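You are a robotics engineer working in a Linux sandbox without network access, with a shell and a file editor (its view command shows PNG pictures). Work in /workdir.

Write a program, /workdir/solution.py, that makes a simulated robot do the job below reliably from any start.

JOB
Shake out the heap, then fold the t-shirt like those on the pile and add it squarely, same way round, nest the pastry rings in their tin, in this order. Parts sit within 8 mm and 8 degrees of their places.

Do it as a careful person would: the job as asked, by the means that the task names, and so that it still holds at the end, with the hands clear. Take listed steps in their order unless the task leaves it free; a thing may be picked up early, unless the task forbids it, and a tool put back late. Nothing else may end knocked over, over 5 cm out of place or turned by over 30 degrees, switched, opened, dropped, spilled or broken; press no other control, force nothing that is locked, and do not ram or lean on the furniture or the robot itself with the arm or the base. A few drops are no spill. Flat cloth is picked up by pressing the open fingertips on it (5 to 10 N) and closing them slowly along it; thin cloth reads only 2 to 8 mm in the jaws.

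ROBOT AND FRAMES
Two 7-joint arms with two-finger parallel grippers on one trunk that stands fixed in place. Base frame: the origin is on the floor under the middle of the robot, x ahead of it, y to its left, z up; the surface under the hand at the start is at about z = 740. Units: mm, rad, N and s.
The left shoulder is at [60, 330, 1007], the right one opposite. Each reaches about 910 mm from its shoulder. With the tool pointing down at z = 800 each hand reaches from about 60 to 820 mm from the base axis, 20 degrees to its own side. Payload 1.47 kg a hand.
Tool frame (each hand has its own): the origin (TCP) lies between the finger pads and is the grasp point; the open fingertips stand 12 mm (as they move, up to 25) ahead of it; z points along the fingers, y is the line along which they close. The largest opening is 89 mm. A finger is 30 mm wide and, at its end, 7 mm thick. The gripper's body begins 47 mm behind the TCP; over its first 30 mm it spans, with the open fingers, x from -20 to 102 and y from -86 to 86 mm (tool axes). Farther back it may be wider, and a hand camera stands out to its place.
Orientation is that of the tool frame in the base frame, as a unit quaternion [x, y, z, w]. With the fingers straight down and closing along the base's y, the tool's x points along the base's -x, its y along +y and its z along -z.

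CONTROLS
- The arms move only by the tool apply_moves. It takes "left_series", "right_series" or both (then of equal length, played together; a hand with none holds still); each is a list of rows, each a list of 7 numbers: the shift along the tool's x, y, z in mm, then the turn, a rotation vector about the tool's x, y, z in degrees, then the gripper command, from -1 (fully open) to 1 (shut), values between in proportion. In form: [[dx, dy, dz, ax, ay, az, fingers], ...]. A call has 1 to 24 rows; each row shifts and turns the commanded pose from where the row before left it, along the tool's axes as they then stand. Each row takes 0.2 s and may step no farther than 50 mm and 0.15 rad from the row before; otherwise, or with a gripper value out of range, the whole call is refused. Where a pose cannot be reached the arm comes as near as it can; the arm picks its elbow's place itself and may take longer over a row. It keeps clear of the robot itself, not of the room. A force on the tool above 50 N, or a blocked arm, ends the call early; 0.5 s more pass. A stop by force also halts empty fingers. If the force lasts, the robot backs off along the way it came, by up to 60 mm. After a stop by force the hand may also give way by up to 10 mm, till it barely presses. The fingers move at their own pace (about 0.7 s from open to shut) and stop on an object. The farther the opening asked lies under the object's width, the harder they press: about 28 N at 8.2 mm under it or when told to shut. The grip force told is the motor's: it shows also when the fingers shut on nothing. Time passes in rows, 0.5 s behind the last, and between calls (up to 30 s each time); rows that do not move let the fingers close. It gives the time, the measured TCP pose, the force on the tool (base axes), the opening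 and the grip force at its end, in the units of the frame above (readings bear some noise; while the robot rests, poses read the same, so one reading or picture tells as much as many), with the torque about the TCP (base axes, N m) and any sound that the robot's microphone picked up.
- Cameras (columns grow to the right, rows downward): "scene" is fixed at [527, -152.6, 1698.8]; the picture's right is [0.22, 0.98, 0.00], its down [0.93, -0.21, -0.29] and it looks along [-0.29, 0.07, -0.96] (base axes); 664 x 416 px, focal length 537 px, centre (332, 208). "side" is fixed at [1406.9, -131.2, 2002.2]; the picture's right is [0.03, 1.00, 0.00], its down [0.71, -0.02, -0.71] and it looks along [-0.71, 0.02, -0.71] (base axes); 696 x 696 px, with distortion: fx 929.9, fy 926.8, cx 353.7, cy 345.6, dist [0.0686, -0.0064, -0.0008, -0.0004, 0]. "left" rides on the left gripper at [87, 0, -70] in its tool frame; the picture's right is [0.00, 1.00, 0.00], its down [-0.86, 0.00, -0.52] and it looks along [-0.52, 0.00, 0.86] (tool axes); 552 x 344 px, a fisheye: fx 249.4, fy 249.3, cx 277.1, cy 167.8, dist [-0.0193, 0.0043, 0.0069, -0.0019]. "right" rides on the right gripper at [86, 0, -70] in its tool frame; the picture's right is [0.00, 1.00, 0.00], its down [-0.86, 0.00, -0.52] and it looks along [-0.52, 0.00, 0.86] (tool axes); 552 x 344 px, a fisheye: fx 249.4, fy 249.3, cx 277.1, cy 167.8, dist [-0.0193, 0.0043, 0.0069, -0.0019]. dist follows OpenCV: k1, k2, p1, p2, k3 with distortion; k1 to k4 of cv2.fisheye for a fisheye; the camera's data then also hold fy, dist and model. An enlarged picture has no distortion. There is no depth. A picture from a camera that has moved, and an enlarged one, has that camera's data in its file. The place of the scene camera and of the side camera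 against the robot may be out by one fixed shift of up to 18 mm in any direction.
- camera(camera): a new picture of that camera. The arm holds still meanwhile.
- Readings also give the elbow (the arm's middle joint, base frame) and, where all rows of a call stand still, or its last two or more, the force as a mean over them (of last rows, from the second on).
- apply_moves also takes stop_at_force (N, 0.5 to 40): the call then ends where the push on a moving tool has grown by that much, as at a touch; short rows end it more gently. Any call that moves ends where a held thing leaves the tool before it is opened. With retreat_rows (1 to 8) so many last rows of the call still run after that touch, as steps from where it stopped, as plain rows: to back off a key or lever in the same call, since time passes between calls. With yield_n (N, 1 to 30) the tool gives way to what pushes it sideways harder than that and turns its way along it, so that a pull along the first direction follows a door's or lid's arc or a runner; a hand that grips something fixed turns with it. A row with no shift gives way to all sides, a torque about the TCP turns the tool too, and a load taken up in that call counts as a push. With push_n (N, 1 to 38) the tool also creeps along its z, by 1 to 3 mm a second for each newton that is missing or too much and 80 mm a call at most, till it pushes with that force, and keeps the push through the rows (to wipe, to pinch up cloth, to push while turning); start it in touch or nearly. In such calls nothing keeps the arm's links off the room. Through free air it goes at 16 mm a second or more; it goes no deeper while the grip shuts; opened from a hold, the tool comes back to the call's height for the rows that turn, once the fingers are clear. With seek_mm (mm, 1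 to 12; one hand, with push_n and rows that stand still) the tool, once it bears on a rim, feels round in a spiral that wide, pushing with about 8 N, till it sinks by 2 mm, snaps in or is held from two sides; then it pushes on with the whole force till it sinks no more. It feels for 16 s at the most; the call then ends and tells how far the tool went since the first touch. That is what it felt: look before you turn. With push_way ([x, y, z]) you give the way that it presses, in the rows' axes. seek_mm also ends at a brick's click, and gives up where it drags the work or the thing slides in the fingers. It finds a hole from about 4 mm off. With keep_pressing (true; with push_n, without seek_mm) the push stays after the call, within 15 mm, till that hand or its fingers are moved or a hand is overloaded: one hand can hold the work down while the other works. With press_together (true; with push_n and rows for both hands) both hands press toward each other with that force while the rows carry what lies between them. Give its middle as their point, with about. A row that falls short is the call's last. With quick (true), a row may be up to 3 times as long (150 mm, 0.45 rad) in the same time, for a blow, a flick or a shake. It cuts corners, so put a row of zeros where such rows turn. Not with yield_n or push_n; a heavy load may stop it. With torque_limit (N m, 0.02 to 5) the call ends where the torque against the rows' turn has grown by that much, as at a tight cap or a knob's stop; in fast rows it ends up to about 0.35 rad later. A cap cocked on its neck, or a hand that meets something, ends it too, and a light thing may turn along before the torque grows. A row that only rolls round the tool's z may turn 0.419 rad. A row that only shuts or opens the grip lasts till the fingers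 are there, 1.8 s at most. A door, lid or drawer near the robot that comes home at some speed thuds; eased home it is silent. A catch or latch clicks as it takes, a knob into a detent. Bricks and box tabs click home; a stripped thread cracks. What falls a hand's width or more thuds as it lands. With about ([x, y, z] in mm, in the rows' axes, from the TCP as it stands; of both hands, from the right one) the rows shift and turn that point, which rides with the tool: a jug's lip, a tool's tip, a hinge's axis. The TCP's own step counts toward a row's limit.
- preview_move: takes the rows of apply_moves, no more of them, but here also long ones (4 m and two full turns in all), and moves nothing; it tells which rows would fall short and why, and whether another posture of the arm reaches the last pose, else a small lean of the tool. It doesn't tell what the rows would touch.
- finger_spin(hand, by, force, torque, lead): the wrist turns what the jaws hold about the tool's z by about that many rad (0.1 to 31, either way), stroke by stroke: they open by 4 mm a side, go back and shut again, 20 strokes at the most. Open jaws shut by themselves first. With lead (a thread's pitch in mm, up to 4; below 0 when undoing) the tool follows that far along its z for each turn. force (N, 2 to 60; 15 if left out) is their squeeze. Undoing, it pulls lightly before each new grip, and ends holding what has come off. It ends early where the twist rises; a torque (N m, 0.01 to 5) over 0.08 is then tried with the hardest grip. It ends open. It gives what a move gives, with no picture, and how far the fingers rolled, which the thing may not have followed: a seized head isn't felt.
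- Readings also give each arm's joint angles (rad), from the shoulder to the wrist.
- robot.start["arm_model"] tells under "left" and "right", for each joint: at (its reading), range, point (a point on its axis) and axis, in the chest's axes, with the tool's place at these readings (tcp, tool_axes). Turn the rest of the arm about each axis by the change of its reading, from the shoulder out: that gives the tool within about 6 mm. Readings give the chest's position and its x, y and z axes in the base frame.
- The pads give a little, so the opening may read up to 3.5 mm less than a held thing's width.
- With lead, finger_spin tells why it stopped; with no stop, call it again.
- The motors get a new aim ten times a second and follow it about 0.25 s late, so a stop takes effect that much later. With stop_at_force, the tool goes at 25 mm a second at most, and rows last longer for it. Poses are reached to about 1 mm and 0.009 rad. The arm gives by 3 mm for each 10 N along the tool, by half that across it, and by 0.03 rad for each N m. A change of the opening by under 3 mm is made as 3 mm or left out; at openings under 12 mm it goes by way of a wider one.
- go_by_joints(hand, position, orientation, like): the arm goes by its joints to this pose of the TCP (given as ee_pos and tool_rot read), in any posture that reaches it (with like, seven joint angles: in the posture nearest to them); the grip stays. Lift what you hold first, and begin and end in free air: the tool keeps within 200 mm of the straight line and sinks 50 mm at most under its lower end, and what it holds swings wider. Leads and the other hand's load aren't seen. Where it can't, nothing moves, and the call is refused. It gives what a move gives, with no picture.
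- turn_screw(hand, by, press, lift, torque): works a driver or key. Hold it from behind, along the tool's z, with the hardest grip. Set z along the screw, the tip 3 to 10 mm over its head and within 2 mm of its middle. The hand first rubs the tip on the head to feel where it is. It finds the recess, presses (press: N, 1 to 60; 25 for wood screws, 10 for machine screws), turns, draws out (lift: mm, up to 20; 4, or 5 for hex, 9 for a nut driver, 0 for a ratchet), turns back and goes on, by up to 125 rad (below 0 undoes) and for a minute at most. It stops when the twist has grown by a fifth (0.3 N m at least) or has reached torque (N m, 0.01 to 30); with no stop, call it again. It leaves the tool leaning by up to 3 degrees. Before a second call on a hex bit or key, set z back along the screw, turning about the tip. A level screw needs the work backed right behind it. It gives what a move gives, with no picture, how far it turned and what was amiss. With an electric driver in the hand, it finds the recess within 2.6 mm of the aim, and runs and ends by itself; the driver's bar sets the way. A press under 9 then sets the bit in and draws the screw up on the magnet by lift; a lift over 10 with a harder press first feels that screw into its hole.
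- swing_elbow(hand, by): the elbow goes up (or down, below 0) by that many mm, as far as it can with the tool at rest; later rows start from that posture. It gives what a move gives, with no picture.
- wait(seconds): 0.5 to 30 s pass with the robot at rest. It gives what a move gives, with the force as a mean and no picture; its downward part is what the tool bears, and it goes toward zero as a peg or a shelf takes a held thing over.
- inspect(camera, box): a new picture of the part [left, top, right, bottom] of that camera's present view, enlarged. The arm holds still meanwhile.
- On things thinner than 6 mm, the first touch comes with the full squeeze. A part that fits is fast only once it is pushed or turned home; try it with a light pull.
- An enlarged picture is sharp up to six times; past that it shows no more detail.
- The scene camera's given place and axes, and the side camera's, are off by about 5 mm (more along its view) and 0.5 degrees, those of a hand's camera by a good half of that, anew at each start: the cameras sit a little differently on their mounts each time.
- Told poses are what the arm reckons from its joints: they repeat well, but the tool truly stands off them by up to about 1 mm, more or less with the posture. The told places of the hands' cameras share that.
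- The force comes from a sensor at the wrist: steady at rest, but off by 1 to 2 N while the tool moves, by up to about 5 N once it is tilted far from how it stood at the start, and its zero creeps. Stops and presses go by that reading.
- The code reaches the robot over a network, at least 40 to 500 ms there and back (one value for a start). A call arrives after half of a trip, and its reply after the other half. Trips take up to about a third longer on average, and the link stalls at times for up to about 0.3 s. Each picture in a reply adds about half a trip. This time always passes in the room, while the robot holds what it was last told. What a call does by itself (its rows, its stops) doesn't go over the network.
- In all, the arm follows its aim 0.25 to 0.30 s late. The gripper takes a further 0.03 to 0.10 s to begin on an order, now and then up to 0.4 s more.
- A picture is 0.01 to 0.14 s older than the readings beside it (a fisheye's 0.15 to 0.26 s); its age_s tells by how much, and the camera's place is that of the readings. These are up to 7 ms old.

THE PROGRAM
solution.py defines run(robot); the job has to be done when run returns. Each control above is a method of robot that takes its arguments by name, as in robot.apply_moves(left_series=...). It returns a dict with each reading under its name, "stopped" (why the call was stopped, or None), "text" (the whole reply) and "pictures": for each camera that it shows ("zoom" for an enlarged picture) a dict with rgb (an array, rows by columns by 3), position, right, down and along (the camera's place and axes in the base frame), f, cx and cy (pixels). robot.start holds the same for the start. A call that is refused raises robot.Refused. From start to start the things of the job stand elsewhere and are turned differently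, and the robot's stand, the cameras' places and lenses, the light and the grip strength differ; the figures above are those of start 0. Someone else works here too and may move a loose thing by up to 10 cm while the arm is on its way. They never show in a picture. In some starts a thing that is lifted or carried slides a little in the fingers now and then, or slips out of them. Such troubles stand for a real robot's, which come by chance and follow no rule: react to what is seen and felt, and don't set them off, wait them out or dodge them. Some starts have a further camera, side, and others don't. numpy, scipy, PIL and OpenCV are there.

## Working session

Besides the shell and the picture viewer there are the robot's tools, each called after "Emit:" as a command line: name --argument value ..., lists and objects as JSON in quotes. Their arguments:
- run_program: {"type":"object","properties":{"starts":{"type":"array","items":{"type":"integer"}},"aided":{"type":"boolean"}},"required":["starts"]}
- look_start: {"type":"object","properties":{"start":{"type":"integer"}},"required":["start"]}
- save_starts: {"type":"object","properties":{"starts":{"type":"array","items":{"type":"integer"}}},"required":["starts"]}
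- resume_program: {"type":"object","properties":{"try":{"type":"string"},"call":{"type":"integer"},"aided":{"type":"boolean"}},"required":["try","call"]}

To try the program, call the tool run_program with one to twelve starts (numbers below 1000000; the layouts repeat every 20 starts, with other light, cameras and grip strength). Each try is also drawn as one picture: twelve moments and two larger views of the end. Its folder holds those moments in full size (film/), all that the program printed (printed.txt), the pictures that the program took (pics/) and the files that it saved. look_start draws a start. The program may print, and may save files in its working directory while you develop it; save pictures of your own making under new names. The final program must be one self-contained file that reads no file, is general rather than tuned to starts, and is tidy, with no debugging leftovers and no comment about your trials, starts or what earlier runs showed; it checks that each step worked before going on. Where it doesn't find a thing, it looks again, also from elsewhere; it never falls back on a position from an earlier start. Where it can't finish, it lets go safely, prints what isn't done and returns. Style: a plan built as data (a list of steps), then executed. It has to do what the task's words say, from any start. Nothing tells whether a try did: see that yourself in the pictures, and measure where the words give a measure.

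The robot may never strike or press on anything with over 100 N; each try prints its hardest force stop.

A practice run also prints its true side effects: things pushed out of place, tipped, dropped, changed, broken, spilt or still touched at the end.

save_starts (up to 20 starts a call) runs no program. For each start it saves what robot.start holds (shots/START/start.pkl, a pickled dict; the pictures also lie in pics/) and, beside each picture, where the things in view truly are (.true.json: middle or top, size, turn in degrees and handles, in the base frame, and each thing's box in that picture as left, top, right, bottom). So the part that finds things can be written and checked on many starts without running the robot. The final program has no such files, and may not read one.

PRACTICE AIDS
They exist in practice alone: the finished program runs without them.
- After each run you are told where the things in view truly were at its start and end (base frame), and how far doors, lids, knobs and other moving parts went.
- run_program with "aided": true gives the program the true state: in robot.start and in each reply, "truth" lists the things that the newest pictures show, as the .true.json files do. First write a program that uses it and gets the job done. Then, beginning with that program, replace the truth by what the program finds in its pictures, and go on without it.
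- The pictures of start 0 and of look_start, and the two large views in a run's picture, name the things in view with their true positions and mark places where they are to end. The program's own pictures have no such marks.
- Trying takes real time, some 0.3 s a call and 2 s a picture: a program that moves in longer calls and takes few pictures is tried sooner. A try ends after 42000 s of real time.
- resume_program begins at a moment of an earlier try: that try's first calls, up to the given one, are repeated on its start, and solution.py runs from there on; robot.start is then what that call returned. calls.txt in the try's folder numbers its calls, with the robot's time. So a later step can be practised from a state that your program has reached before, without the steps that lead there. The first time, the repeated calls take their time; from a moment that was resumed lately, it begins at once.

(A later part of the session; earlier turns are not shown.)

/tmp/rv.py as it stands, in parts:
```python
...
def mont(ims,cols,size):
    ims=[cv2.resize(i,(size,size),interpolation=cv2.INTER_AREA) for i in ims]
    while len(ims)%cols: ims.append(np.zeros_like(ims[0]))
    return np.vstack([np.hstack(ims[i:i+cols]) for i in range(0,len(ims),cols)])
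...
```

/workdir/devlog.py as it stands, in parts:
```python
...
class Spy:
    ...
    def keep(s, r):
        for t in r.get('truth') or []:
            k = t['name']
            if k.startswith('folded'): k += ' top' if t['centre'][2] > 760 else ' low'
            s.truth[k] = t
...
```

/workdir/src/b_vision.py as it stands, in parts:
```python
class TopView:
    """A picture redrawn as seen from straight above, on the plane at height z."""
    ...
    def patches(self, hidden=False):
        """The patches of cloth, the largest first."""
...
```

```bash
cd /workdir; cat src/a_motion.py src/b_vision.py
```

```text
from collections import namedtuple

import cv2
import numpy as np
from scipy import ndimage
from scipy.spatial.transform import Rotation

LEFT, RIGHT = HANDS = ('left', 'right')
OTHER = {LEFT: RIGHT, RIGHT: LEFT}
SIDE = {LEFT: 1, RIGHT: -1}
SHOULDER = {hand: np.array([60., 330. * SIDE[hand], 1007.]) for hand in HANDS}
CAMERA_ON_TOOL = np.array([86.5, 0., -70.])
FULL_GAP = 88.7
TABLE = 740.
TIP = 24.
UP = np.array([0., 0., 1.])
FAST, BRISK = 125., 80.
AREA_X, AREA_Y = (222., 720.), (-580., -115.)
PILE_TOP = 782.
FOLDED = np.array([229., 189.])
HEM_WIDTH, SHIRT_LENGTH, SLEEVE_SPAN = 318., 430., 435.
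HALF_WIDTH, HEM_HALF, CHEST, TUCK = 92., 88., 232., 12.
FOLD_GAP, MIDDLE_GAP, LIFT_AHEAD, LIFT_PACE, END_LEAN = 36., 46., 90., 30., 40.
RADII = {1: (95., 155.), -1: (88., 140.)}
RETURN = [[(.75, .5), (.8, .85)], [(.45, .22), (.42, .4)]]
SLOW_PINCH = False
MOST_SETBACKS = 4
POINTING_DOWN = Rotation.from_euler('x', 180, degrees=True)


def unit(degrees):
    return np.array([np.cos(np.radians(degrees)), np.sin(np.radians(degrees))])


def bearing(v):
    return float(np.degrees(np.arctan2(v[1], v[0])))


def length(v):
    return float(np.linalg.norm(v))


def wrap(angle, around=0., period=360.):
    """The angle plus as many periods as bring it nearest to `around`."""
    return around + (angle - around + period / 2) % period - period / 2


def at(xy, z):
    return np.array([xy[0], xy[1], z], float)


def outward(hand, xy):
    return bearing(np.asarray(xy)[:2] - SHOULDER[hand][:2])


def tool_frame(spin, lean):
    """Fingers down, camera toward the bearing `spin`, then the fingers tipped toward `lean` (degrees)."""
    tip = Rotation.from_rotvec([lean[1], -lean[0], 0.], degrees=True)
    return tip * Rotation.from_euler('z', spin, degrees=True) * POINTING_DOWN


def lean_needed(hand, place, lean=(0., 0.)):
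    """How much the tool has to lean outward, on top of `lean`, for the wrist to stay within the arm's length."""
    more = np.arange(0., 80., .5)
    leans = np.radians(np.asarray(lean) + more[:, None] * unit(outward(hand, place)))
    tilt = np.linalg.norm(leans, axis=1, keepdims=True)
    ways = np.hstack([leans * np.sinc(tilt / np.pi), -np.cos(tilt)])
    wrist = place - 269 * ways - SHOULDER[hand]
    along = (wrist * ways).sum(1)
    across = np.linalg.norm(wrist - along[:, None] * ways, axis=1)
    return float(more[np.argmin(np.maximum(np.hypot(along, across - 76), 634.))])


def to(place=None, spin=None, lean=None, gap=None):
    """A goal for one hand; what is left out stays as it is."""
    nan = float('nan')
    return np.r_[[nan] * 3 if place is None else place, nan if spin is None else spin,
                 [nan] * 2 if lean is None else lean, nan if gap is None else gap].astype(float)


def fingertips(place, spin, lean, gap=None):
    """The goal that puts the tips of the nearly closed fingers at `place`."""
    return to(place - TIP * tool_frame(spin, lean).apply(UP), spin, lean, gap)


PARKED = {LEFT: to([330, 20, 1050], -55, (0, 0)), RIGHT: to([330, -520, 1100], 0, (0, 0))}


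class Arms:
    """Moves both hands along paths given in the base frame. A pose is x, y, z, spin, lean (2), gap."""

    def __init__(self, robot):
        self.robot = robot
        self.read = dict(robot.start)
        self.pose = {}
        for hand in HANDS:
            frame = self.frame(hand)
            way = frame.apply(UP)
            lean = np.degrees(np.arccos(np.clip(-way[2], -1, 1))) * unit(bearing(way))
            spin = bearing((tool_frame(0., lean) * POINTING_DOWN).inv().apply(frame.apply([1., 0., 0.])))
            wrist = outward(hand, self.place(hand)) + SIDE[hand] * np.degrees(self.read[hand + '_joint angles'][6])
            gap = self.opening(hand) if self.read[hand + '_grasp_force'] < 5 else 0.
            self.pose[hand] = to(self.place(hand), wrap(spin, wrist), lean, gap)

    def call(self, name, **arguments):
        reply = getattr(self.robot, name)(**arguments)
        self.read.update(reply)
        return reply

    def place(self, hand):
        return np.array(self.read[hand + '_ee_pos'], float)

    def frame(self, hand):
        return Rotation.from_quat(self.read[hand + '_tool_rot'])

    def opening(self, hand):
        return self.read[hand + '_opening']

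    @staticmethod
    def reachable_frame(hand, pose):
        more = lean_needed(hand, pose[:3], pose[4:6])
        return tool_frame(pose[3], pose[4:6] + more * unit(outward(hand, pose)))

    def spread(self, poses, leg, step, turn):
        """The poses, one per row, that lead from `poses` through a leg at the given pace."""
        goals = {h: np.where(np.isnan(leg.get(h, to())), p, leg.get(h, to())) for h, p in poses.items()}
        share = np.linspace(0, 1, 25)
        cost = np.full(len(share) - 1, 1e-9)
        for h in poses:
            line = poses[h] + share[:, None] * (goals[h] - poses[h])
            frames = Rotation.concatenate([self.reachable_frame(h, p) for p in line])
            cost = np.maximum.reduce([cost, np.linalg.norm(np.diff(line[:, :3], axis=0), axis=1) / step,
                                      (frames[:-1].inv() * frames[1:]).magnitude() / turn])
        rows = max(leg.get('rows', 1), int(np.ceil(cost.sum() - 1e-3)))
        stops = np.interp(np.arange(1, rows + 1) / rows, np.r_[0, np.cumsum(cost)] / cost.sum(), share)
        return [{h: poses[h] + s * (goals[h] - poses[h]) for h in poses} for s in stops]

    def move(self, *legs, step=48., **options):
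        """Plays legs ({hand: goal}, with 'rows' to slow one down). Tells whether all of them ran."""
        quick = step > 50 or any(leg.get('step', 0) > 50 for leg in legs)
        most_step, most_turn = (149., .448) if quick else (49.8, .149)
        track = [{h: self.pose[h] for h in HANDS if any(h in leg for leg in legs)}]
        for leg in legs:
            pace = leg.get('step', step)
            track += self.spread(track[-1], leg, pace, min(.4, max(.135, pace / 300)) if quick else .135)
        if quick:
            options['quick'] = True
        for first in range(1, len(track), 24):
            part = track[first:first + 24]
            series = {}
            for h in part[0]:
                place, frame, rows = self.place(h), self.frame(h), []
                for pose in (poses[h] for poses in part):
                    shift = frame.inv().apply(pose[:3] - place)
                    twist = (frame.inv() * self.reachable_frame(h, pose)).as_rotvec()
                    shift *= most_step / max(most_step, length(shift))
                    twist *= most_turn / max(most_turn, length(twist))
                    rows.append([*shift, *np.degrees(twist), np.clip(1 - 2 * pose[6] / FULL_GAP, -1, 1)])
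                    place, frame = place + frame.apply(shift), frame * Rotation.from_rotvec(twist)
                series[h + '_series'] = np.round(rows, 5).tolist()
            stopped = self.call('apply_moves', **series, **options)['stopped']
            if 'push_n' not in options:
                stopped = stopped or any(length(p[:3] - self.place(h)) > 18 for h, p in part[-1].items())
            for h in part[0]:
                if stopped:
                    poses = [poses[h] for poses in track[first - 1:first + 24]]
                    self.pose[h] = min(poses[::-1], key=lambda p: length(p[:3] - self.place(h))).copy()
                else:
                    self.pose[h] = part[-1][h].copy()
                if stopped or 'push_n' in options:
                    self.pose[h][:3] = self.place(h)
            if stopped:
                return False
        return True

    def take_posture(self, hand, goal):
        """Goes to a pose with the elbow up and the wrist unwound."""
        out = outward(hand, goal)
        like = np.radians([-SIDE[hand] * out, -25, 0, 110, 0, 70, SIDE[hand] * (goal[3] - out)])
        self.call('go_by_joints', hand=hand, position=goal[:3].tolist(), like=like.tolist(),
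                  orientation=self.reachable_frame(hand, goal).as_quat().tolist())
        self.pose[hand][:6] = goal[:6]


def viewpoint(xy, height, spin):
    """The goal that puts the hand's camera straight over xy, with the fingers out of its view."""
    lean = 22. * unit(spin)
    return to(at(xy, TABLE + height) - tool_frame(spin, lean).apply(CAMERA_ON_TOOL), spin, lean, FULL_GAP)


def project(picture, points):
    """Pixels of base-frame points in an enlarged (undistorted) picture."""
    d = np.asarray(points, float) - picture['position']
    depth = np.maximum(d @ np.asarray(picture['along']), 1.)
    return np.stack([picture['f'] * (d @ np.asarray(picture['right'])) / depth + picture['cx'],
                     picture['f'] * (d @ np.asarray(picture['down'])) / depth + picture['cy']], -1)


def unproject(picture, pixels, z):
    """Where the rays through pixels meet the level plane at height z."""
    pixels = np.asarray(pixels, float)
    ray = (np.asarray(picture['along']) + (pixels[..., :1] - picture['cx']) / picture['f'] * picture['right']
           + (pixels[..., 1:] - picture['cy']) / picture['f'] * picture['down'])
    origin = np.asarray(picture['position'], float)
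    return origin[:2] + ray[..., :2] * (z - origin[2]) / ray[..., 2:]


class TopView:
    """A picture redrawn as seen from straight above, on the plane at height z."""
    CELL = 2.
    ORIGIN = np.array([130., -760.])
    SHAPE = (390, 520)

    def __init__(self, picture, z):
        self.z, self.eye = z, np.asarray(picture['position'], float)
        self.xy = self.ORIGIN + self.CELL * np.stack(np.indices(self.SHAPE), -1)
        pixels = project(picture, np.dstack([self.xy, np.full(self.SHAPE, z)])).astype(np.float32)
        smooth = cv2.GaussianBlur(picture['rgb'].astype(np.float32), (0, 0), 1.)
        self.rgb = cv2.remap(smooth, pixels[..., 0], pixels[..., 1], cv2.INTER_LINEAR) + 8
        red, green, blue = np.moveaxis(self.rgb, -1, 0)
        self.pink = ndimage.binary_opening((red + blue > 2.37 * green) & (red > blue) & (blue > .95 * green))

    def hidden_by(self, corners, top):
        """The cells covered by a block that stands on the table."""
        seen = [self.eye[:2] + (corners - self.eye[:2]) * (self.eye[2] - self.z) / (self.eye[2] - z) for z in (TABLE, top)]
        cells = np.round((np.vstack(seen) - self.ORIGIN) / self.CELL).astype(np.int32)[:, ::-1]
        return cv2.fillConvexPoly(np.zeros(self.SHAPE, np.uint8), cv2.convexHull(cells), 1) > 0

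    def patches(self, hidden=False):
        """The patches of cloth, the largest first."""
        pink = self.pink & ~np.asarray(hidden)
        labels, count = ndimage.label(ndimage.binary_fill_holes(ndimage.binary_closing(pink, iterations=2)))
        found = [labels == k for k in range(1, count + 1)]
        return [Patch(self.xy[mask], self.xy[ndimage.binary_erosion(mask, iterations=3) & ~pink])
                for mask in sorted(found, key=np.sum, reverse=True) if mask.sum() * self.CELL ** 2 > 6000]


class Frame(namedtuple('Frame', 'origin heading')):
    """Axes on the table: `ahead` toward the collar, `left` across."""

    @property
    def ahead(self):
        return unit(self.heading)

    @property
    def left(self):
        return unit(self.heading + 90)

    def local(self, points):
        return (points - self.origin) @ np.array([self.ahead, self.left]).T

    def world(self, ahead, left):
        return self.origin + ahead * self.ahead + left * self.left

    def corners(self, size):
        return np.array([self.world(a * size[0] / 2, b * size[1] / 2) for a in (1, -1) for b in (1, -1)])


class Patch(namedtuple('Patch', 'points printed')):
    """The cells of a piece of cloth, and those among them that show its print."""

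    @property
    def area(self):
        return len(self.points) * TopView.CELL ** 2

    @property
    def face_up(self):
        return len(self.printed) * TopView.CELL ** 2 > 1200

    def box(self):
        """The tightest rectangle: its frame, headed away from the print, and its length and width."""
        middle, size, angle = cv2.minAreaRect(self.points.astype(np.float32))
        if size[0] < size[1]:
            size, angle = size[::-1], angle + 90
        collar = np.array(middle) - self.printed.mean(0) if self.face_up else unit(0)
        return Frame(np.array(middle), wrap(wrap(angle, bearing(collar), 180))), np.array(size) + TopView.CELL

    def inward(self, tip):
        """The way from a point of the outline into the cloth."""
        way = self.points[np.linalg.norm(self.points - tip, axis=1) < 50].mean(0) - tip
        return way / length(way)

    def end(self, toward):
        """The straightest end that faces about the bearing `toward`: its left and right corner, and its bearing."""
        def support(angle):
            reach = self.points @ unit(angle)
            return (reach > reach.max() - 14).sum()
        facing = max(np.arange(toward - 40, toward + 41, 1.), key=support)
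        out, left = unit(facing), unit(facing + 90)
        band = self.points[self.points @ out > (self.points @ out).max() - 25]
        return band[np.argmax(band @ (out + left))], band[np.argmax(band @ (out - left))], facing

    def flank(self, frame, side, stations):
        """How far the cloth reaches out to one side of a frame, at each station along it."""
        local = frame.local(self.points)
        return np.array([np.max(side * local[abs(local[:, 0] - s) < 3, 1], initial=-500.) for s in stations])

    def hem(self, toward):
        """The end that faces `toward`, if it is as wide, as straight and as square as the hem."""
        left, right, facing = self.end(toward)
        width = length(left - right)
        frame = Frame((left + right) / 2, bearing(left - right) - 90)
        sides = [self.flank(frame, side, np.arange(-70, -25, 10)) for side in (1, -1)]
        edge = self.flank(Frame(frame.origin, frame.heading - 90), 1, np.linspace(-.4, .4, 17) * width)
        square = abs(np.median(sides, axis=1) - width / 2).max() < 22 and np.percentile(abs(edge), 80) < 20
        return (left, right, frame.heading) if square and abs(width - HEM_WIDTH) < 32 else None


def straight_line(stations, values):
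    """Slope and offset of the line through most of the values."""
    first, second = np.triu_indices(len(stations), 3)
    slope = np.median((values[second] - values[first]) / (stations[second] - stations[first]))
    return slope, np.median(values - slope * stations)
```

```bash
cd /workdir; cat src/c_shirt.py src/z_plan.py; cat devlog.py
```

```text
class Redo(Exception):
    """A step did not work; the plan goes on from the step that is named."""

    def __init__(self, step, why):
        super().__init__(why)
        self.step = step


class Job:
    """The robot and what it has seen so far."""

    def __init__(self, robot):
        self.arms = Arms(robot)
        self.pile = self.pile_size = self.cloth = self.shirt = self.hem_corners = self.dropped_at = None
        self.span = 0.

    def go(self, *legs, **options):
        """Moves, and says so if the hands did not get there."""
        if not self.arms.move(*legs, **options):
            raise Stopped(self.arms.read['stopped'] or 'a pose is out of reach')

    def picture_from(self, hand, goal, first=()):
        if abs(self.arms.read[hand + '_joint angles'][2]) > .9:
            if first:
                self.arms.move(*first, step=FAST)
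            self.arms.take_posture(hand, goal)
            first = ()
        self.arms.move(*first, {hand: goal}, step=FAST)
        return self.arms.call('inspect', camera=hand, box=[147, 3, 407, 263])['pictures']['zoom']

    def look_at_cloth(self, hand=RIGHT, first=(), over=(460, -350), z=TABLE + 4):
        for shift, height in (((0, 0), 560), ((-90, 60), 600), ((40, -60), 600)):
            spin = 0. if hand == RIGHT else -55.
            view = TopView(self.picture_from(hand, viewpoint(np.add(over, shift), height, spin), first), z)
            found = view.patches(view.hidden_by(self.pile.corners(self.pile_size + 22), PILE_TOP))
            if found:
                self.cloth = found[0]
                return self.cloth
            first = ()
        raise Redo(None, 'the t-shirt is not to be seen')

    def look_at_pile(self, over, height, first=()):
        """Finds the pile: the patch that shows its print and fills its rectangle."""
        for shift in ((0, 0), (60, -60), (-60, 60)):
            xy = np.add(over, shift)
            view = TopView(self.picture_from(LEFT, viewpoint(xy, height, outward(LEFT, xy)), first), PILE_TOP)
            for patch in view.patches():
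                frame, size = patch.box()
                if patch.face_up and patch.area > .84 * size.prod() and abs(size - FOLDED).max() < 32:
                    self.pile, self.pile_size = frame, size
                    return
            first = ()
        raise Redo(None, 'the pile is not to be seen')

    def clear_of_pile(self, margin):
        """The y that leaves this margin to the right of the pile."""
        return self.pile.corners(self.pile_size)[:, 1].min() - margin

    def holds(self, hand):
        return .7 < self.arms.opening(hand) < 26 and self.arms.pose[hand][6] == 0

    def tip(self, hand):
        return self.arms.place(hand) + TIP * self.arms.frame(hand).apply(UP)

    def pinch(self, grips, gap, hover=8., slow=False):
        """Presses the open fingertips on the cloth and closes them along it."""
        arms, over, down = self.arms, {}, {}
        for hand, (xy, spin, _, lean) in grips.items():
            needed = lean_needed(hand, at(xy, TABLE + TIP))
            if needed:
                lean = np.clip(1.1 * needed / (unit(spin) @ unit(outward(hand, xy))), -40, 40)
            height = max(hover, 22. * (xy[1] < AREA_Y[0] + 25)) + 15 * abs(np.sin(np.radians(lean)))
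            over[hand] = fingertips(at(xy, TABLE + height + 45), spin, lean * unit(spin), gap)
            down[hand] = fingertips(at(xy, TABLE + height), spin, lean * unit(spin))
        self.go(over, {**down, 'step': 35}, step=FAST)
        start = {hand: arms.pose[hand][:3].copy() for hand in grips}
        wait = 6 + int(max(start[hand][2] - TABLE - TIP - 8 for hand in grips) / 3.2)
        legs = [{**{hand: to() for hand in grips}, 'rows': int(np.clip(wait, 6, 10))}]
        rub = .3 if slow or SLOW_PINCH else 1.4
        for n, narrower in enumerate([*np.arange(gap - 5, 11, -5.), 0, 0, 0]):
            legs.append({hand: to(start[hand] + at(unit(grip.spin), 0) * rub * (1 - n % 2), gap=narrower)
                         for hand, grip in grips.items()})
        arms.move(*legs, push_n=8)

    def pick_up(self, grips, gap, hover=8.):
        """Pinches until each hand has cloth; a hand that missed tries again farther in."""
        for attempt in range(3):
            self.pinch(grips, gap + 6 * attempt, hover, slow=attempt > 0)
            grips = {hand: grip._replace(xy=grip.xy + 6 * grip.inward) for hand, grip in grips.items() if not self.holds(hand)}
            if not grips:
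                return
            self.go({hand: to(self.arms.place(hand) + 30 * UP, gap=gap) for hand in grips})
        raise Stopped('the fingers closed on nothing')

    def corner_grip(self, hand, tip):
        inward, out = self.cloth.inward(tip), outward(hand, tip)
        spin = out if lean_needed(hand, at(tip, TABLE + TIP)) else wrap(bearing(inward), out, 180)
        return Grip(tip + 23 * inward, spin, inward)

    def free_points(self, hand):
        """The cloth that this hand can pinch without touching anything else."""
        points = self.cloth.points
        free = ((points[:, 0] > AREA_X[0]) & (points[:, 0] < AREA_X[1]) & (points[:, 1] > AREA_Y[0] - 15)
                & (points[:, 1] < AREA_Y[1]) & (np.linalg.norm(points - SHOULDER[hand][:2], axis=1) < 825))
        if not free.any():
            raise Stopped('the cloth lies out of reach')
        return points[free]

    def farthest(self, hand, origin):
        points = self.free_points(hand)
        return points[np.argmax(np.linalg.norm(points - origin, axis=1))]

    def letting_go(self, hands, gap=32):
        """The legs that open these hands and draw them back."""
        pose = self.arms.pose
        return [{**{hand: to(pose[hand][:3] + UP * 1.5, gap=gap) for hand in hands}, 'rows': 3},
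                {**{hand: to(pose[hand][:3] - 70 * self.arms.frame(hand).apply(UP)) for hand in hands}, 'step': 35}]

    def hang_and_lay(self, span, spins, start, end, heights):
        """Lifts the shirt in both hands, shakes it, and lays it from `start` toward `end`."""
        def both(xy, z, width=span):
            return {hand: at(xy + SIDE[hand] * width / 2 * across, z) for hand in HANDS}
        across = unit(bearing(np.subtract(start, end)) + 90)
        top = both(np.array([520., start[1]]), max(heights[0] + 50, 1220))
        now = {hand: self.arms.place(hand) for hand in HANDS}
        lifted = max(900., *(p[2] for p in now.values()))
        middle, was = at(sum(now.values()) / 2, 0), now[LEFT] - now[RIGHT]
        half_turned = at(unit((bearing(across) + wrap(bearing(was), 90)) / 2), 0) * min(span, length(was)) / 2
        self.go({hand: to(at(now[hand], lifted)) for hand in HANDS},
                {hand: to((middle + at(sum(top.values()) / 2, 0)) / 2 + SIDE[hand] * half_turned + 1060 * UP) for hand in HANDS},
                {hand: to(top[hand], spin, (0, 0)) for hand, spin in zip(HANDS, spins)}, *shaking(top, (45, 0, 0)),
                {**{hand: to(p) for hand, p in both(np.array(start), heights[0]).items()}, 'step': 60}, step=BRISK)
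        self.go({hand: to(p) for hand, p in both(np.array(end), heights[1], span - 6).items()})


class Stopped(Exception):
    """A move or a grip did not come off."""


Grip = namedtuple('Grip', 'xy spin inward lean', defaults=[0.])


def shaking(places, way):
    return [{**{hand: to(place + k * np.array(way, float)) for hand, place in places.items()}, 'step': 140}
            for k in (1, -1, 1, -1, 0)]


def survey(job):
    job.arms.take_posture(RIGHT, viewpoint((460, -350), 560, 0.))
    job.arms.take_posture(LEFT, viewpoint((560, 0), 520, outward(LEFT, (560, 0))))
    job.look_at_pile((560, 0), 520)


def shake_heap(job):
    middle = job.look_at_cloth(first=[{LEFT: PARKED[LEFT]}], z=TABLE + 50).points.mean(0)
    for height in (93, 60, 35):
        job.go({RIGHT: to(at(middle, TABLE + 160), 0, (0, 0), FULL_GAP)}, {RIGHT: to(at(middle, TABLE + height)), 'step': 35},
               {RIGHT: to(gap=0)}, {RIGHT: to(), 'rows': 3}, step=FAST)
        if job.holds(RIGHT):
            break
    top, job.dropped_at = np.array([400, -250, 1150.]), np.array([440., -470.])
    job.go({RIGHT: to(at(middle, 980))}, {RIGHT: to(top)}, *shaking({RIGHT: top}, (0, 0, 50)),
           {RIGHT: to([340, -200, 1080]), 'step': 45}, {RIGHT: to(at(job.dropped_at, 775)), 'step': 48}, step=BRISK)


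def take_a_corner(job):
    """The part that trails farthest behind a dragged shirt is one of its corners."""
    if any(job.holds(hand) for hand in HANDS) and job.dropped_at is None:
        return
    cloth = job.look_at_cloth(first=job.letting_go(HANDS, 50) + [{LEFT: PARKED[LEFT]}])
    tip = job.farthest(RIGHT, cloth.points.mean(0) if job.dropped_at is None else job.dropped_at)
    job.dropped_at = None
    hand = LEFT if length(tip - SHOULDER[LEFT][:2]) < 825 else RIGHT
    job.go({OTHER[hand]: PARKED[OTHER[hand]]}, step=FAST)
    job.pick_up({hand: job.corner_grip(hand, tip)}, 38, 12)


def take_the_far_corner(job):
    holder = LEFT if job.holds(LEFT) else RIGHT
    free = OTHER[holder]
    top, start, end = {LEFT: ([480, -290, 1320.], [545, -355, 1265], [250, -150, 930]),
                       RIGHT: ([480, -300, 1320.], [520, -230, 1265], [240, -490, 900])}[holder]
    job.go(*job.letting_go([free]), {free: PARKED[free]}, step=FAST) if job.arms.pose[free][6] == 0 else None
    place = job.arms.place(holder)
    job.go({holder: to(at(place, max(place[2], 900)))}, {holder: to(top, PARKED[holder][3], (0, 0))},
           *shaking({holder: np.array(top)}, (0, 0, 45)), {holder: to(start), 'step': 40}, {holder: to(end), 'step': 48}, step=BRISK)
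    job.look_at_cloth(free, over=(490, -390) if free == RIGHT else (440, -240))
    job.pick_up({free: job.corner_grip(free, job.farthest(free, end[:2]))}, 38, 12)
    job.span = min(SLEEVE_SPAN, length(job.tip(LEFT) - job.tip(RIGHT)) + 45)


def spread_till_the_hem_shows(job):
    """Lays the shirt out from both hands, and takes a wider hold, till it lies from its sleeves with the hem ahead."""
    for _ in range(4):
        middle = -150 - job.span / 2
        job.hang_and_lay(job.span, (-55, 0), (640, middle - 8), (252, middle), (1110, 778))
        if not all(job.holds(hand) for hand in HANDS):
            raise Stopped('the cloth slipped out')
        tips = {hand: job.tip(hand)[:2] for hand in HANDS}
        cloth = job.look_at_cloth(first=job.letting_go([RIGHT]))
        job.hem_corners = cloth.hem(0)
        if job.hem_corners:
            job.go(*job.letting_go([LEFT]), {LEFT: to([330, -90, 900])}, step=FAST)
            return
        left, right, _ = cloth.end(0)
        grips = {RIGHT: job.corner_grip(RIGHT, min(job.free_points(RIGHT), key=lambda p: length(p - right)))}
        if length(left - tips[RIGHT]) > length(right - tips[LEFT]) + 50:
            job.go(*job.letting_go([LEFT]), {LEFT: to([330, -90, 900])}, step=FAST)
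            grips = {LEFT: job.corner_grip(LEFT, min(job.free_points(LEFT), key=lambda p: length(p - left))),
                     RIGHT: job.corner_grip(RIGHT, job.farthest(RIGHT, left))}
        job.pick_up(grips, 38)
        job.span = min(SLEEVE_SPAN, length(job.tip(LEFT) - job.tip(RIGHT)) + 60)
    raise Stopped('the hem did not show')


def lay_flat(job):
    """Takes the hem by its corners and lays the shirt out, collar ahead."""
    left, right, facing = job.hem_corners
    out, across, grips = unit(facing), (left - right) / length(left - right), {}
    for hand, corner in zip(HANDS, (left, right)):
        spin = wrap(facing + 90, -90 + wrap(bearing(across) - 90), 180)
        grips[hand] = Grip(corner - 15 * out - 19 * SIDE[hand] * across, spin, -out)
    job.pick_up(grips, 34)
    span = length(job.tip(LEFT) - job.tip(RIGHT)) + 10
    job.hang_and_lay(span, (-90, -90), (725, min(-315, job.clear_of_pile(165))), (262, -305), (1180, 770))
    cloth = job.look_at_cloth(first=job.letting_go(HANDS) + [{LEFT: PARKED[LEFT], RIGHT: to([450, -420, 1000])}])
    right, left, facing = cloth.end(180)
    job.hem_corners = left, right, facing
    hem = (left + right) / 2
    local = Frame(hem, facing + 180).local(cloth.points)
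    top = local[abs(local[:, 1]) < 90, 0].max()
    neck = local[(local[:, 0] > top - 22) & (abs(local[:, 1]) < 130), 1]
    collar = Frame(hem, facing + 180).world(top, (neck.min() + neck.max()) / 2)
    job.shirt, job.shirt_length = Frame(collar, bearing(collar - hem)), length(collar - hem)
    flanks = np.array([cloth.flank(job.shirt, side, np.arange(-350, -215, 15)) for side in (1, -1)])
    if not (SHIRT_LENGTH - 60 < job.shirt_length < SHIRT_LENGTH + 25 and abs(np.median(flanks, axis=1) - HEM_WIDTH / 2).max() < 25):
        raise Redo(lay_flat if cloth.hem(180) else take_a_corner, 'the t-shirt does not lie flat')


def turn_face_up(job):
    """Lays a shirt that shows its back over by one side, so that the hands get its hem the other way round."""
    if job.cloth.face_up:
        return
    shirt = job.shirt
    job.pick_up({LEFT: Grip(shirt.world(22 - job.shirt_length, 135), shirt.heading, -shirt.left),
                 RIGHT: Grip(shirt.world(-75, 115), shirt.heading, -shirt.left)}, 34)
    span = length(job.tip(LEFT) - job.tip(RIGHT))
    job.hang_and_lay(span, (-80, -80), (640, -250 - span / 2), (275, -172 - span / 2), (1130, 772))
    cloth = job.look_at_cloth(first=job.letting_go(HANDS) + [{LEFT: PARKED[LEFT], RIGHT: to([450, -420, 1000])}])
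    hem = cloth.hem(80)
    if not hem:
        raise Redo(take_a_corner, 'the hem does not show')
    job.hem_corners = hem[1], hem[0], hem[2]
    raise Redo(lay_flat, 'the t-shirt lay face down')


def fold_under(job, side, shifts):
    """Lifts the shirt along a fold line till its side hangs, and lays it back over that side."""
    shirt, inward = job.shirt, -side * job.shirt.left
    ends = {LEFT: shirt.world(24 - job.shirt_length, side * HEM_HALF), RIGHT: shirt.world(-48, side * HALF_WIDTH)}
    job.go({LEFT: to(at(ends[LEFT] + [0, 110], 850), shirt.heading, (0, 0)), RIGHT: to(at(ends[RIGHT], 900), shirt.heading, (0, 0))}, step=FAST)
    job.pick_up({hand: Grip(xy, shirt.heading, SIDE[hand] * shirt.ahead) for hand, xy in ends.items()}, FOLD_GAP)
    span = length(ends[LEFT] - ends[RIGHT])

    def ridge(near, far):
        tips = {hand: at(ends[hand] + across * inward, TABLE + up) for hand, (across, up) in zip(HANDS, (near, far))}
        tips[LEFT] = tips[RIGHT] + (tips[LEFT] - tips[RIGHT]) * span / length(tips[LEFT] - tips[RIGHT])
        return {hand: fingertips(tip, shirt.heading, (0, 0)) for hand, tip in tips.items()}
    radii = np.array(RADII[side])
    job.go(*[ridge(*np.outer(radii, [1 - np.cos(t), np.sin(t)]) + [8, 4]) for t in np.radians([20, 45, 70, 90])], step=40)
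    job.go(*[ridge(*radii[:, None] * share) for share in np.array(RETURN)],
           ridge((TUCK - shifts[0], 8), (TUCK - shifts[1], 8)), step=30)
    if not all(job.holds(hand) for hand in HANDS):
        raise Stopped('the cloth slipped out')
    return job.look_at_cloth(first=job.letting_go(HANDS, 28) + [{LEFT: to([300, -60, 880])}, {LEFT: PARKED[LEFT], RIGHT: to([520, -380, 1000])}],
                             over=shirt.world(-200, 0), z=TABLE + 8)


def stations(job):
    return np.arange(50 - job.shirt_length, -60, 10.)


def take_ends(job, frame):
    """Moves the shirt's frame up to its collar end, and measures its length."""
    local = frame.local(job.cloth.points)
    along = local[abs(local[:, 1]) < 75, 0]
    job.shirt, job.shirt_length = Frame(frame.world(along.max(), 0), frame.heading), np.ptp(along)


def fold_left(job):
    shirt = job.shirt
    shifts = (np.clip(-160 - shirt.world(-job.shirt_length, HALF_WIDTH)[1], 0, 70),
              np.clip(min(-165, job.clear_of_pile(35)) - shirt.world(-48, HALF_WIDTH)[1], 0, 70))
    cloth = fold_under(job, 1, shifts)
    edge = cloth.flank(shirt, 1, stations(job))
    slope, offset = straight_line(stations(job), edge + np.interp(stations(job), [-job.shirt_length, 0], [HALF_WIDTH - HEM_HALF, 0]))
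    take_ends(job, Frame(shirt.world(0, offset - HALF_WIDTH - 2), shirt.heading + np.degrees(np.arctan(slope))))


def fold_right(job):
    shirt = job.shirt
    cloth = fold_under(job, -1, (0, 0))
    left, right = (cloth.flank(shirt, side, stations(job)) for side in (1, -1))
    slope, offset = straight_line(stations(job), (left - right) / 2)
    take_ends(job, Frame(shirt.world(0, offset), shirt.heading + np.degrees(np.arctan(slope))))


def fold_onto_pile(job):
    """Lifts the strip by its middle, so that it hangs in half, and lays it on the pile, chest up."""
    job.look_at_pile(job.pile.origin, 420)
    shirt, pile = job.shirt, job.pile
    halves = [job.cloth.flank(shirt, side, np.arange(-CHEST - 20, 21 - CHEST, 10)).mean() for side in (1, -1)]
    middle, half = shirt.world(-CHEST, (halves[0] - halves[1]) / 2), np.mean(halves) - 21

    def holding(xy, z, heading, lean=0., half=half + 2):
        goals = {}
        for hand in HANDS:
            out = SIDE[hand] * unit(heading + 90)
            goals[hand] = fingertips(at(xy + half * out, z), heading + 90 * SIDE[hand], lean * unit(heading) - 10 * out)
        return goals
    job.go(holding(middle, 880, shirt.heading, half=half + 50), step=FAST)
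    job.pick_up({hand: Grip(middle + SIDE[hand] * half * shirt.left, shirt.heading + 90 * SIDE[hand], -SIDE[hand] * shirt.left, -10.)
                 for hand in HANDS}, MIDDLE_GAP, 12)
    hang = CHEST - MIDDLE_GAP / 2
    job.go(holding(middle + .3 * LIFT_AHEAD * shirt.ahead, 860, shirt.heading), holding(middle + LIFT_AHEAD * shirt.ahead, PILE_TOP + hang + 30, shirt.heading), step=LIFT_PACE)
    job.go(holding(pile.world(122, 0), PILE_TOP + hang + 25, pile.heading, 25), {**holding(pile.world(122, 0), PILE_TOP + hang + 8, pile.heading, 25), 'rows': 3}, step=30)
    job.go(holding(pile.world(90, 0), PILE_TOP + hang - 12, pile.heading, 28), holding(pile.world(0, 0), PILE_TOP + .62 * hang, pile.heading, 35), step=25)
    job.go(holding(pile.world(TUCK + 4 - FOLDED[0] / 2, 0), PILE_TOP + 19, pile.heading, END_LEAN), step=25)
    job.go(*job.letting_go(HANDS, 30), {LEFT: to([420, 200, 1000], 0, (0, 0)), RIGHT: to([420, -250, 1000], -30, (0, 0))}, step=FAST)
    job.arms.move({RIGHT: PARKED[RIGHT]}, step=FAST)
    job.picture_from(LEFT, viewpoint(pile.origin, 420, outward(LEFT, pile.origin)))


def execute(job, plan):
    """Runs the steps in turn, going back where one of them did not work. Returns what is left undone."""
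    actions, index, setbacks = [step.action for step in plan], 0, 0
    while index < len(plan):
        step = plan[index]
        try:
            step.action(job)
            index += 1
        except (Redo, Stopped) as trouble:
            print(f'{step.name}: {trouble}')
            setbacks += 1
            back = trouble.step if isinstance(trouble, Redo) else step.fallback
            if back is None or setbacks > MOST_SETBACKS:
                break
            index = actions.index(back)
    return [step.name for step in plan[index:]]


Step = namedtuple('Step', 'name action fallback')


def build_plan():
    return [Step('find the pile', survey, None),
            Step('shake the heap', shake_heap, take_a_corner),
            Step('take a corner', take_a_corner, take_a_corner),
            Step('take the far corner', take_the_far_corner, take_a_corner),
            Step('spread the t-shirt', spread_till_the_hem_shows, take_a_corner),
            Step('lay it flat', lay_flat, take_a_corner),
            Step('turn it face up', turn_face_up, take_a_corner),
            Step('fold its left side', fold_left, None),
            Step('fold its right side', fold_right, None),
            Step('fold it onto the pile', fold_onto_pile, None)]


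def run(robot):
    undone = execute(Job(robot), build_plan())
    print('Not done: ' + ', '.join(undone) if undone else 'Done.')
"""development only: a robot wrapper that logs calls and keeps the truth"""
import time, os, json, pickle, numpy as np
_L = None
def log(*a):
    global _L
    if _L is None: _L = open('log.txt', 'w')
    print(*[np.round(x, 1).tolist() if isinstance(x, (np.ndarray, np.floating, float)) else x for x in a], file=_L, flush=True)
class Spy:
    def __init__(s, robot):
        s.r = robot; s.start = robot.start; s.Refused = robot.Refused; s.n = 0; s.truth = {}; s.t = 0; s.keep(robot.start)
    def keep(s, r):
        for t in r.get('truth') or []:
            k = t['name']
            if k.startswith('folded'): k += ' top' if t['centre'][2] > 760 else ' low'
            s.truth[k] = t
    def __getattr__(s, name):
        f = getattr(s.r, name)
        def g(**k):
            t0 = time.time(); s.n += 1
            r = f(**k); s.keep(r); s.t = r.get('time', s.t)
            opts = {a: b for a, b in k.items() if not a.endswith('series') and a not in ('orientation', 'like', 'position')}
            log('#%d %s %.0fs t=%s' % (s.n, name, time.time() - t0, s.t), opts, 'STOP ' + str(r['stopped']) if r['stopped'] else '')
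            for h in ('left', 'right'):
                if h + '_series' in k or k.get('hand') == h:
                    log('    ', h, len(k.get(h + '_series', [])), r[h + '_ee_pos'], 'F', r[h + '_wrist_force'], 'open', r[h + '_opening'], 'q', np.array(r[h + '_joint angles']))
            if 'short' in r.get('text', '') or r['stopped']: log('     text:', ' | '.join(l for l in r['text'].split('\n') if not l.startswith(('left_','right_','chest','time')))[:500])
            if name in ('camera', 'inspect'):
                t = s.truth.get('pink t-shirt')
                if t and r.get('truth'): log('     truth', json.dumps({a: b for a, b in t.items() if a not in ('name', 'box')}).replace('.0,', ',').replace('.0]', ']'))
            return r
        return g
def start_number(): return int(os.getcwd().split('start')[-1])
```

```bash
cd /workdir; cat fake.py; echo ------; cat kin.py; echo -----; cat /tmp/t/test008.py; echo -----; cat /tmp/rv.py; cat mont.py; ls runs runs/009_start0
```

```text
"""offline stand-in for the robot: checks row limits and reach only"""
import numpy as np, glob
from scipy.spatial.transform import Rotation as Rot
from dev import start, truth, loadpic
from kin import ik, fk
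class Fake:
    class Refused(Exception): pass
    def __init__(s,S,pic=None):
        s.start=start(S); s.start['truth']=truth(S); s.d=dict(s.start); s.d.pop('truth'); s.d.pop('pictures'); s.d.update(stopped=None,text=''); s.t=0; s.n=0
        s.q={h:np.array(s.d[h+'_joint angles']) for h in ('left','right')}; s.pic=pic
    def apply_moves(s,left_series=None,right_series=None,quick=False,**k):
        m=3 if quick else 1; n=0; s.n+=1
        if left_series and right_series: assert len(left_series)==len(right_series)
        for h,rows in (('left',left_series),('right',right_series)):
            if not rows: continue
            assert 1<=len(rows)<=24; n=len(rows)
            p=np.array(s.d[h+'_ee_pos']);R=Rot.from_quat(s.d[h+'_tool_rot']); worst=0; j7=0
            for r in rows:
                assert np.linalg.norm(r[:3])<=50*m and np.radians(np.linalg.norm(r[3:6]))<=.15*m and abs(r[6])<=1
                p=p+R.apply(r[:3]);R=R*Rot.from_rotvec(np.radians(r[3:6]))
                q0=s.q[h].copy(); q0[3]=max(q0[3],.6)
                s.q[h],e=ik(h,p,R,q0,w=1); j7=max(j7,abs(s.q[h][6]),abs(s.q[h][4]))
                if e>worst: worst=e; at=(p.round(),s.q[h].round(2))
            if worst>2 or j7>2.5 or s.q[h][3]>3.05: print('  call',s.n,'reach',h,round(worst),round(j7,2),at)
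            s.d[h+'_ee_pos']=p.round(1).tolist();s.d[h+'_tool_rot']=R.as_quat().tolist();s.d[h+'_joint angles']=s.q[h].tolist()
            s.d[h+'_opening']=max(3.,(1-rows[-1][6])*44.35)
        s.t+=n*.2+.8; s.d['time']=round(s.t,1); return dict(s.d)
    def go_by_joints(s,hand,position,orientation,like):
        s.n+=1; s.q[hand],e=ik(hand,np.array(position),Rot.from_quat(orientation),np.array(like))
        if e>2: print('  reach joints',hand,e)
        s.d[hand+'_ee_pos']=position;s.d[hand+'_tool_rot']=orientation;s.d[hand+'_joint angles']=s.q[hand].tolist(); return dict(s.d)
    def wait(s,seconds): s.n+=1; s.t+=seconds; return dict(s.d)
    def camera(s,camera):
        s.n+=1; s.t+=.5; return {'stopped':None,'text':'','pictures':{camera:s.start['pictures'].get(camera)}}
    def inspect(s,camera,box):
        s.n+=1; s.t+=.5; r={'stopped':None,'text':'','pictures':{}}
        r['pictures']['zoom']=s.pic(s,r); return r
------
import numpy as np, pickle
from scipy.spatial.transform import Rotation as Rot
from scipy.optimize import least_squares
M=pickle.load(open('/workdir/shots/0/start.pkl','rb'))['arm_model']
CH=np.array([0,0,1007.])
def fk(h,q,pts=False):
    m=M[h]; R=np.eye(3); t=np.zeros(3); P=[]
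    for a,p,d in zip(m['axis'],m['point'],np.array(q)-m['at']):
        a=np.array(a);a=a/np.linalg.norm(a);p=np.array(p)
        P.append(R@p+t+CH)
        Ri=Rot.from_rotvec(a*d).as_matrix()
        t=R@(p-Ri@p)+t; R=R@Ri
    T=R@np.array(m['tool_axes']).T
    p=R@np.array(m['tcp'])+t+CH
    return (p,T,np.array(P)) if pts else (p,T)
NOM=np.array([0,0,0,1.5,0,1,0.])
def ik(h,p,R,q0=None,w=3):
    rg=np.array(M[h]['range']); R=R.as_matrix()
    if q0 is None:
        s=1 if h=='left' else -1
        q0=NOM.copy(); q0[0]=-s*np.arctan2(p[1]-330*s,p[0]-60)
    q0=np.clip(q0,rg[:,0]+.01,rg[:,1]-.01)
    def f(q):
        a,T=fk(h,q)
        return np.r_[a-p,300*Rot.from_matrix(T@R.T).as_rotvec(),w*q[2],w*.1*(q-q0)]
    r=least_squares(f,q0,bounds=(rg[:,0],rg[:,1]))
    return r.x,np.linalg.norm(r.fun[:6])
-----
import sys; sys.path.insert(0,'/workdir')
import numpy as np, cv2
from fake import Fake; import exp008 as X
from dev import project
H=np.array([(0,159),(0,-159),(252,-159),(247,-202),(323,-240),(390,-122),(430,-50),(430,50),(390,122),(323,240),(247,202),(252,159)],float)
def shirt(o,ang,H=H):
    u=X.unit(ang); v=np.array([-u[1],u[0]]); P=o+H@np.array([u,v]); return P
def rect(x0,x1,y0,y1): return np.array([[x0,y0],[x0,y1],[x1,y1],[x1,y0]],float)
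for S in map(int,sys.argv[1:]):
    f=Fake(S,None); j=X.Job(f,S)
    C=np.array([[520,-150],[520,-470],[330,-260],[330,-260.]])
    seq=[rect(440,540,-380,-280),np.array([[440,-470],[330,-260],[377,-230],[430,-300.]]),np.array([[260,-150],[450,-350],[560,-380],[500,-280.]]),rect(230,540,-480,-162),rect(230,540,-480,-162),shirt(np.array([245,-355.]),0)]
    if j.plan_no==2:
        Hh=H.copy(); Hh[:2,0]=208; seq+=[shirt(np.array([662,-355.]),180,Hh)]*2+[rect(232,454,-450,-260)]*2
    elif j.plan_no==8: seq+=[shirt(np.array([245,-355.]),0)]*2+[rect(245,660,-450,-260)]+[rect(440,660,-450,-260)]*2
    else: seq+=[shirt(np.array([645,-355.]),180)]*4+[rect(232,645,-450,-260)]+[rect(232,454,-450,-260)]*2
    it=iter(seq)
    def pic(s,r):
        e=next(it); p=dict(position=np.array([470,-370,1400.]),right=np.array([0,-1.,0]),down=np.array([-1.,0,0]),along=np.array([0,0,-1.]),f=500,cx=276,cy=276)
        im=np.full((552,552,3),180,np.uint8); cv2.fillPoly(im,[project(p,np.c_[e,np.full(len(e),744)]).astype(np.int32)],(160,85,110)); p['rgb']=im
        r['truth']=[dict(name='pink t-shirt',own_corners=np.c_[C,[742]*4].tolist(),neck=[0,0,742],lies_open=1,centre=[0,0,0])]
        return p
    f.pic=pic; j.held=lambda h:(2,0) if h=='left' else (3,0)
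    print('start',S,'plan',j.plan_no,j.carry_kind)
    j.unfold(); t=f.t
    j.fold_half_first() if j.plan_no == 2 else j.fold_classic()
    n=f.n
    j.carry_two() if j.carry_kind else j.carry_one()
    j.look(xy=j.pile, h=400, spin=X.outward('right', j.pile), z=790)
    print('t',round(t),round(f.t),'calls',n,f.n)
-----
import pickle,sys,cv2,numpy as np
def mont(ims,cols,size):
    ims=[cv2.resize(i,(size,size),interpolation=cv2.INTER_AREA) for i in ims]
    while len(ims)%cols: ims.append(np.zeros_like(ims[0]))
    return np.vstack([np.hstack(ims[i:i+cols]) for i in range(0,len(ims),cols)])
if __name__=='__main__':
    ims=[]
    for spec in sys.argv[4:]:
        r,idx=spec.split(':'); K=pickle.load(open(f'runs/{r}/keep.pkl','rb'))
        for i in idx.split(','):
            k=K[int(i)]; im=k[1]['rgb'].copy(); cv2.putText(im,f'{r[-2:]}:{i} {k[0]}',(4,24),0,.8,(255,255,0),2); ims.append(im)
    cv2.imwrite(sys.argv[1],mont(ims,int(sys.argv[2]),int(sys.argv[3]))[...,::-1])
import sys,glob,os
from PIL import Image, ImageDraw
def mont(files,out,cols=3,scale=1.0,labels=None):
    ims=[Image.open(f).convert('RGB') if isinstance(f,str) else Image.fromarray(f) for f in files]
    ims=[i.resize((int(i.width*scale),int(i.height*scale)),Image.LANCZOS) for i in ims]
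    w=max(i.width for i in ims);h=max(i.height for i in ims)
    rows=(len(ims)+cols-1)//cols
    M=Image.new('RGB',(w*cols,h*rows))
    for k,i in enumerate(ims):
        d=ImageDraw.Draw(i)
        t=labels[k] if labels else (files[k][-40:] if isinstance(files[k],str) else str(k))
        d.rectangle([0,0,6*len(t)+4,12],fill=(0,0,0)); d.text((2,0),t,fill=(255,255,0))
        M.paste(i,((k%cols)*w,(k//cols)*h))
    M.save(out)
if __name__=='__main__':
    mont(sys.argv[4:],sys.argv[1],int(sys.argv[2]),float(sys.argv[3]))
runs:
002_start0
003_start0
003_start1
003_start10
003_start11
003_start2
003_start3
003_start4
003_start5
003_start6
003_start7
003_start8
003_start9
004_start0
004_start1
004_start12
004_start2
004_start3
004_start4
004_start5
005_start1
006_start2
007_start0
007_start1
007_start2
007_start3
007_start4
007_start5
007_start6
008_start10
008_start11
008_start12
008_start13
008_start7
008_start8
008_start9
009_start0
009_start1
009_start2
009_start3
009_start4
009_start5
009_start6

runs/009_start0:
calls.txt
film
film.png
keep.pkl
log.txt
pics
printed.txt
solution.py
```

```bash
mkdir -p /tmp/t; cd /workdir; cat > /tmp/t/pile.py <<'E'
import sys; sys.path.insert(0,'/workdir')
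import pickle, numpy as np, cv2, sol
ims=[]
for S in range(7):
    K=pickle.load(open(f'runs/009_start{S}/keep.pkl','rb'))
    tag,pic,truth,tcp,q=K[0]
    v=sol.TopView(pic,sol.PILE_TOP)
    print(S,tag,np.round(pic['position']),pic['f'], type(truth), [k for k in truth][:3] if S==0 else '')
    t=truth.get('folded t-shirt top') if isinstance(truth,dict) else None
    if t is None: t=[x for k,x in truth.items() if k.startswith('folded') and k.endswith('top')][0]
    print('   truth',t['centre'],t.get('size'),t.get('yaw',t.get('turn')))
    for p in v.patches():
        f,s=p.box(); print('   ',np.round(f.origin,1),round(f.heading,1),np.round(s,1),p.face_up,len(p.printed)*4,round(p.area/s.prod(),2))
    im=pic['rgb'].copy(); ims.append(im)
from rv import mont
cv2.imwrite('/tmp/m.png',mont(ims,4,400)[...,::-1])
E
PYTHONPATH=/tmp python3 /tmp/t/pile.py
```

```text
Traceback (most recent call last):
  File "/tmp/t/pile.py", line 2, in <module>
    import pickle, numpy as np, cv2, sol
ModuleNotFoundError: No module named 'cv2'
```

```bash
cd /workdir; echo $PYTHONPATH; cp /tmp/rv.py /workdir/rv.py; python3 /tmp/t/pile.py
```

```text
0 survey [ 370.   59. 1199.] 391.4 <class 'dict'> ['pink t-shirt', 'ring tin', 'largest pastry ring']
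   truth [666.0, 32.0, 771.0] [189.0, 229.0, 21.0] -85.0
    [643.8  32.4] 4.6 [215.9 179.5] True 3932 0.77
1 survey [ 370.   60. 1199.] 391.4 <class 'dict'> 
   truth [686.0, -41.0, 771.0] [189.0, 229.0, 21.0] -92.0
    [616.   5.] 45.0 [235.3 130.7] True 1408 0.55
2 survey [ 370.   60. 1200.] 391.4 <class 'dict'> 
   truth [646.0, 10.0, 771.0] [189.0, 229.0, 21.0] -101.0
    [632.7  11.1] -11.6 [225.7 178.4] True 3932 0.77
3 survey [ 371.   61. 1199.] 391.4 <class 'dict'> 
   truth [634.0, -9.0, 771.0] [189.0, 229.0, 21.0] -89.0
    [615.  -4.] 0.0 [224. 178.] True 3808 0.79
4 survey [ 371.   60. 1199.] 391.4 <class 'dict'> 
   truth [680.0, -32.0, 771.0] [189.0, 229.0, 21.0] -86.0
    [617.5  13.5] 45.0 [243.8 143.4] True 1268 0.56
5 survey [ 370.   61. 1200.] 391.4 <class 'dict'> 
   truth [611.0, -72.0, 771.0] [189.0, 229.0, 21.0] -78.0
    [560.2 -30.6] 44.5 [246.5 163.9] True 3724 0.68
6 survey [ 370.   60. 1199.] 391.4 <class 'dict'> 
   truth [670.0, -4.0, 771.0] [189.0, 229.0, 21.0] -99.0
    [640.5   2.1] -9.5 [206.8 176.6] True 4324 0.72
```

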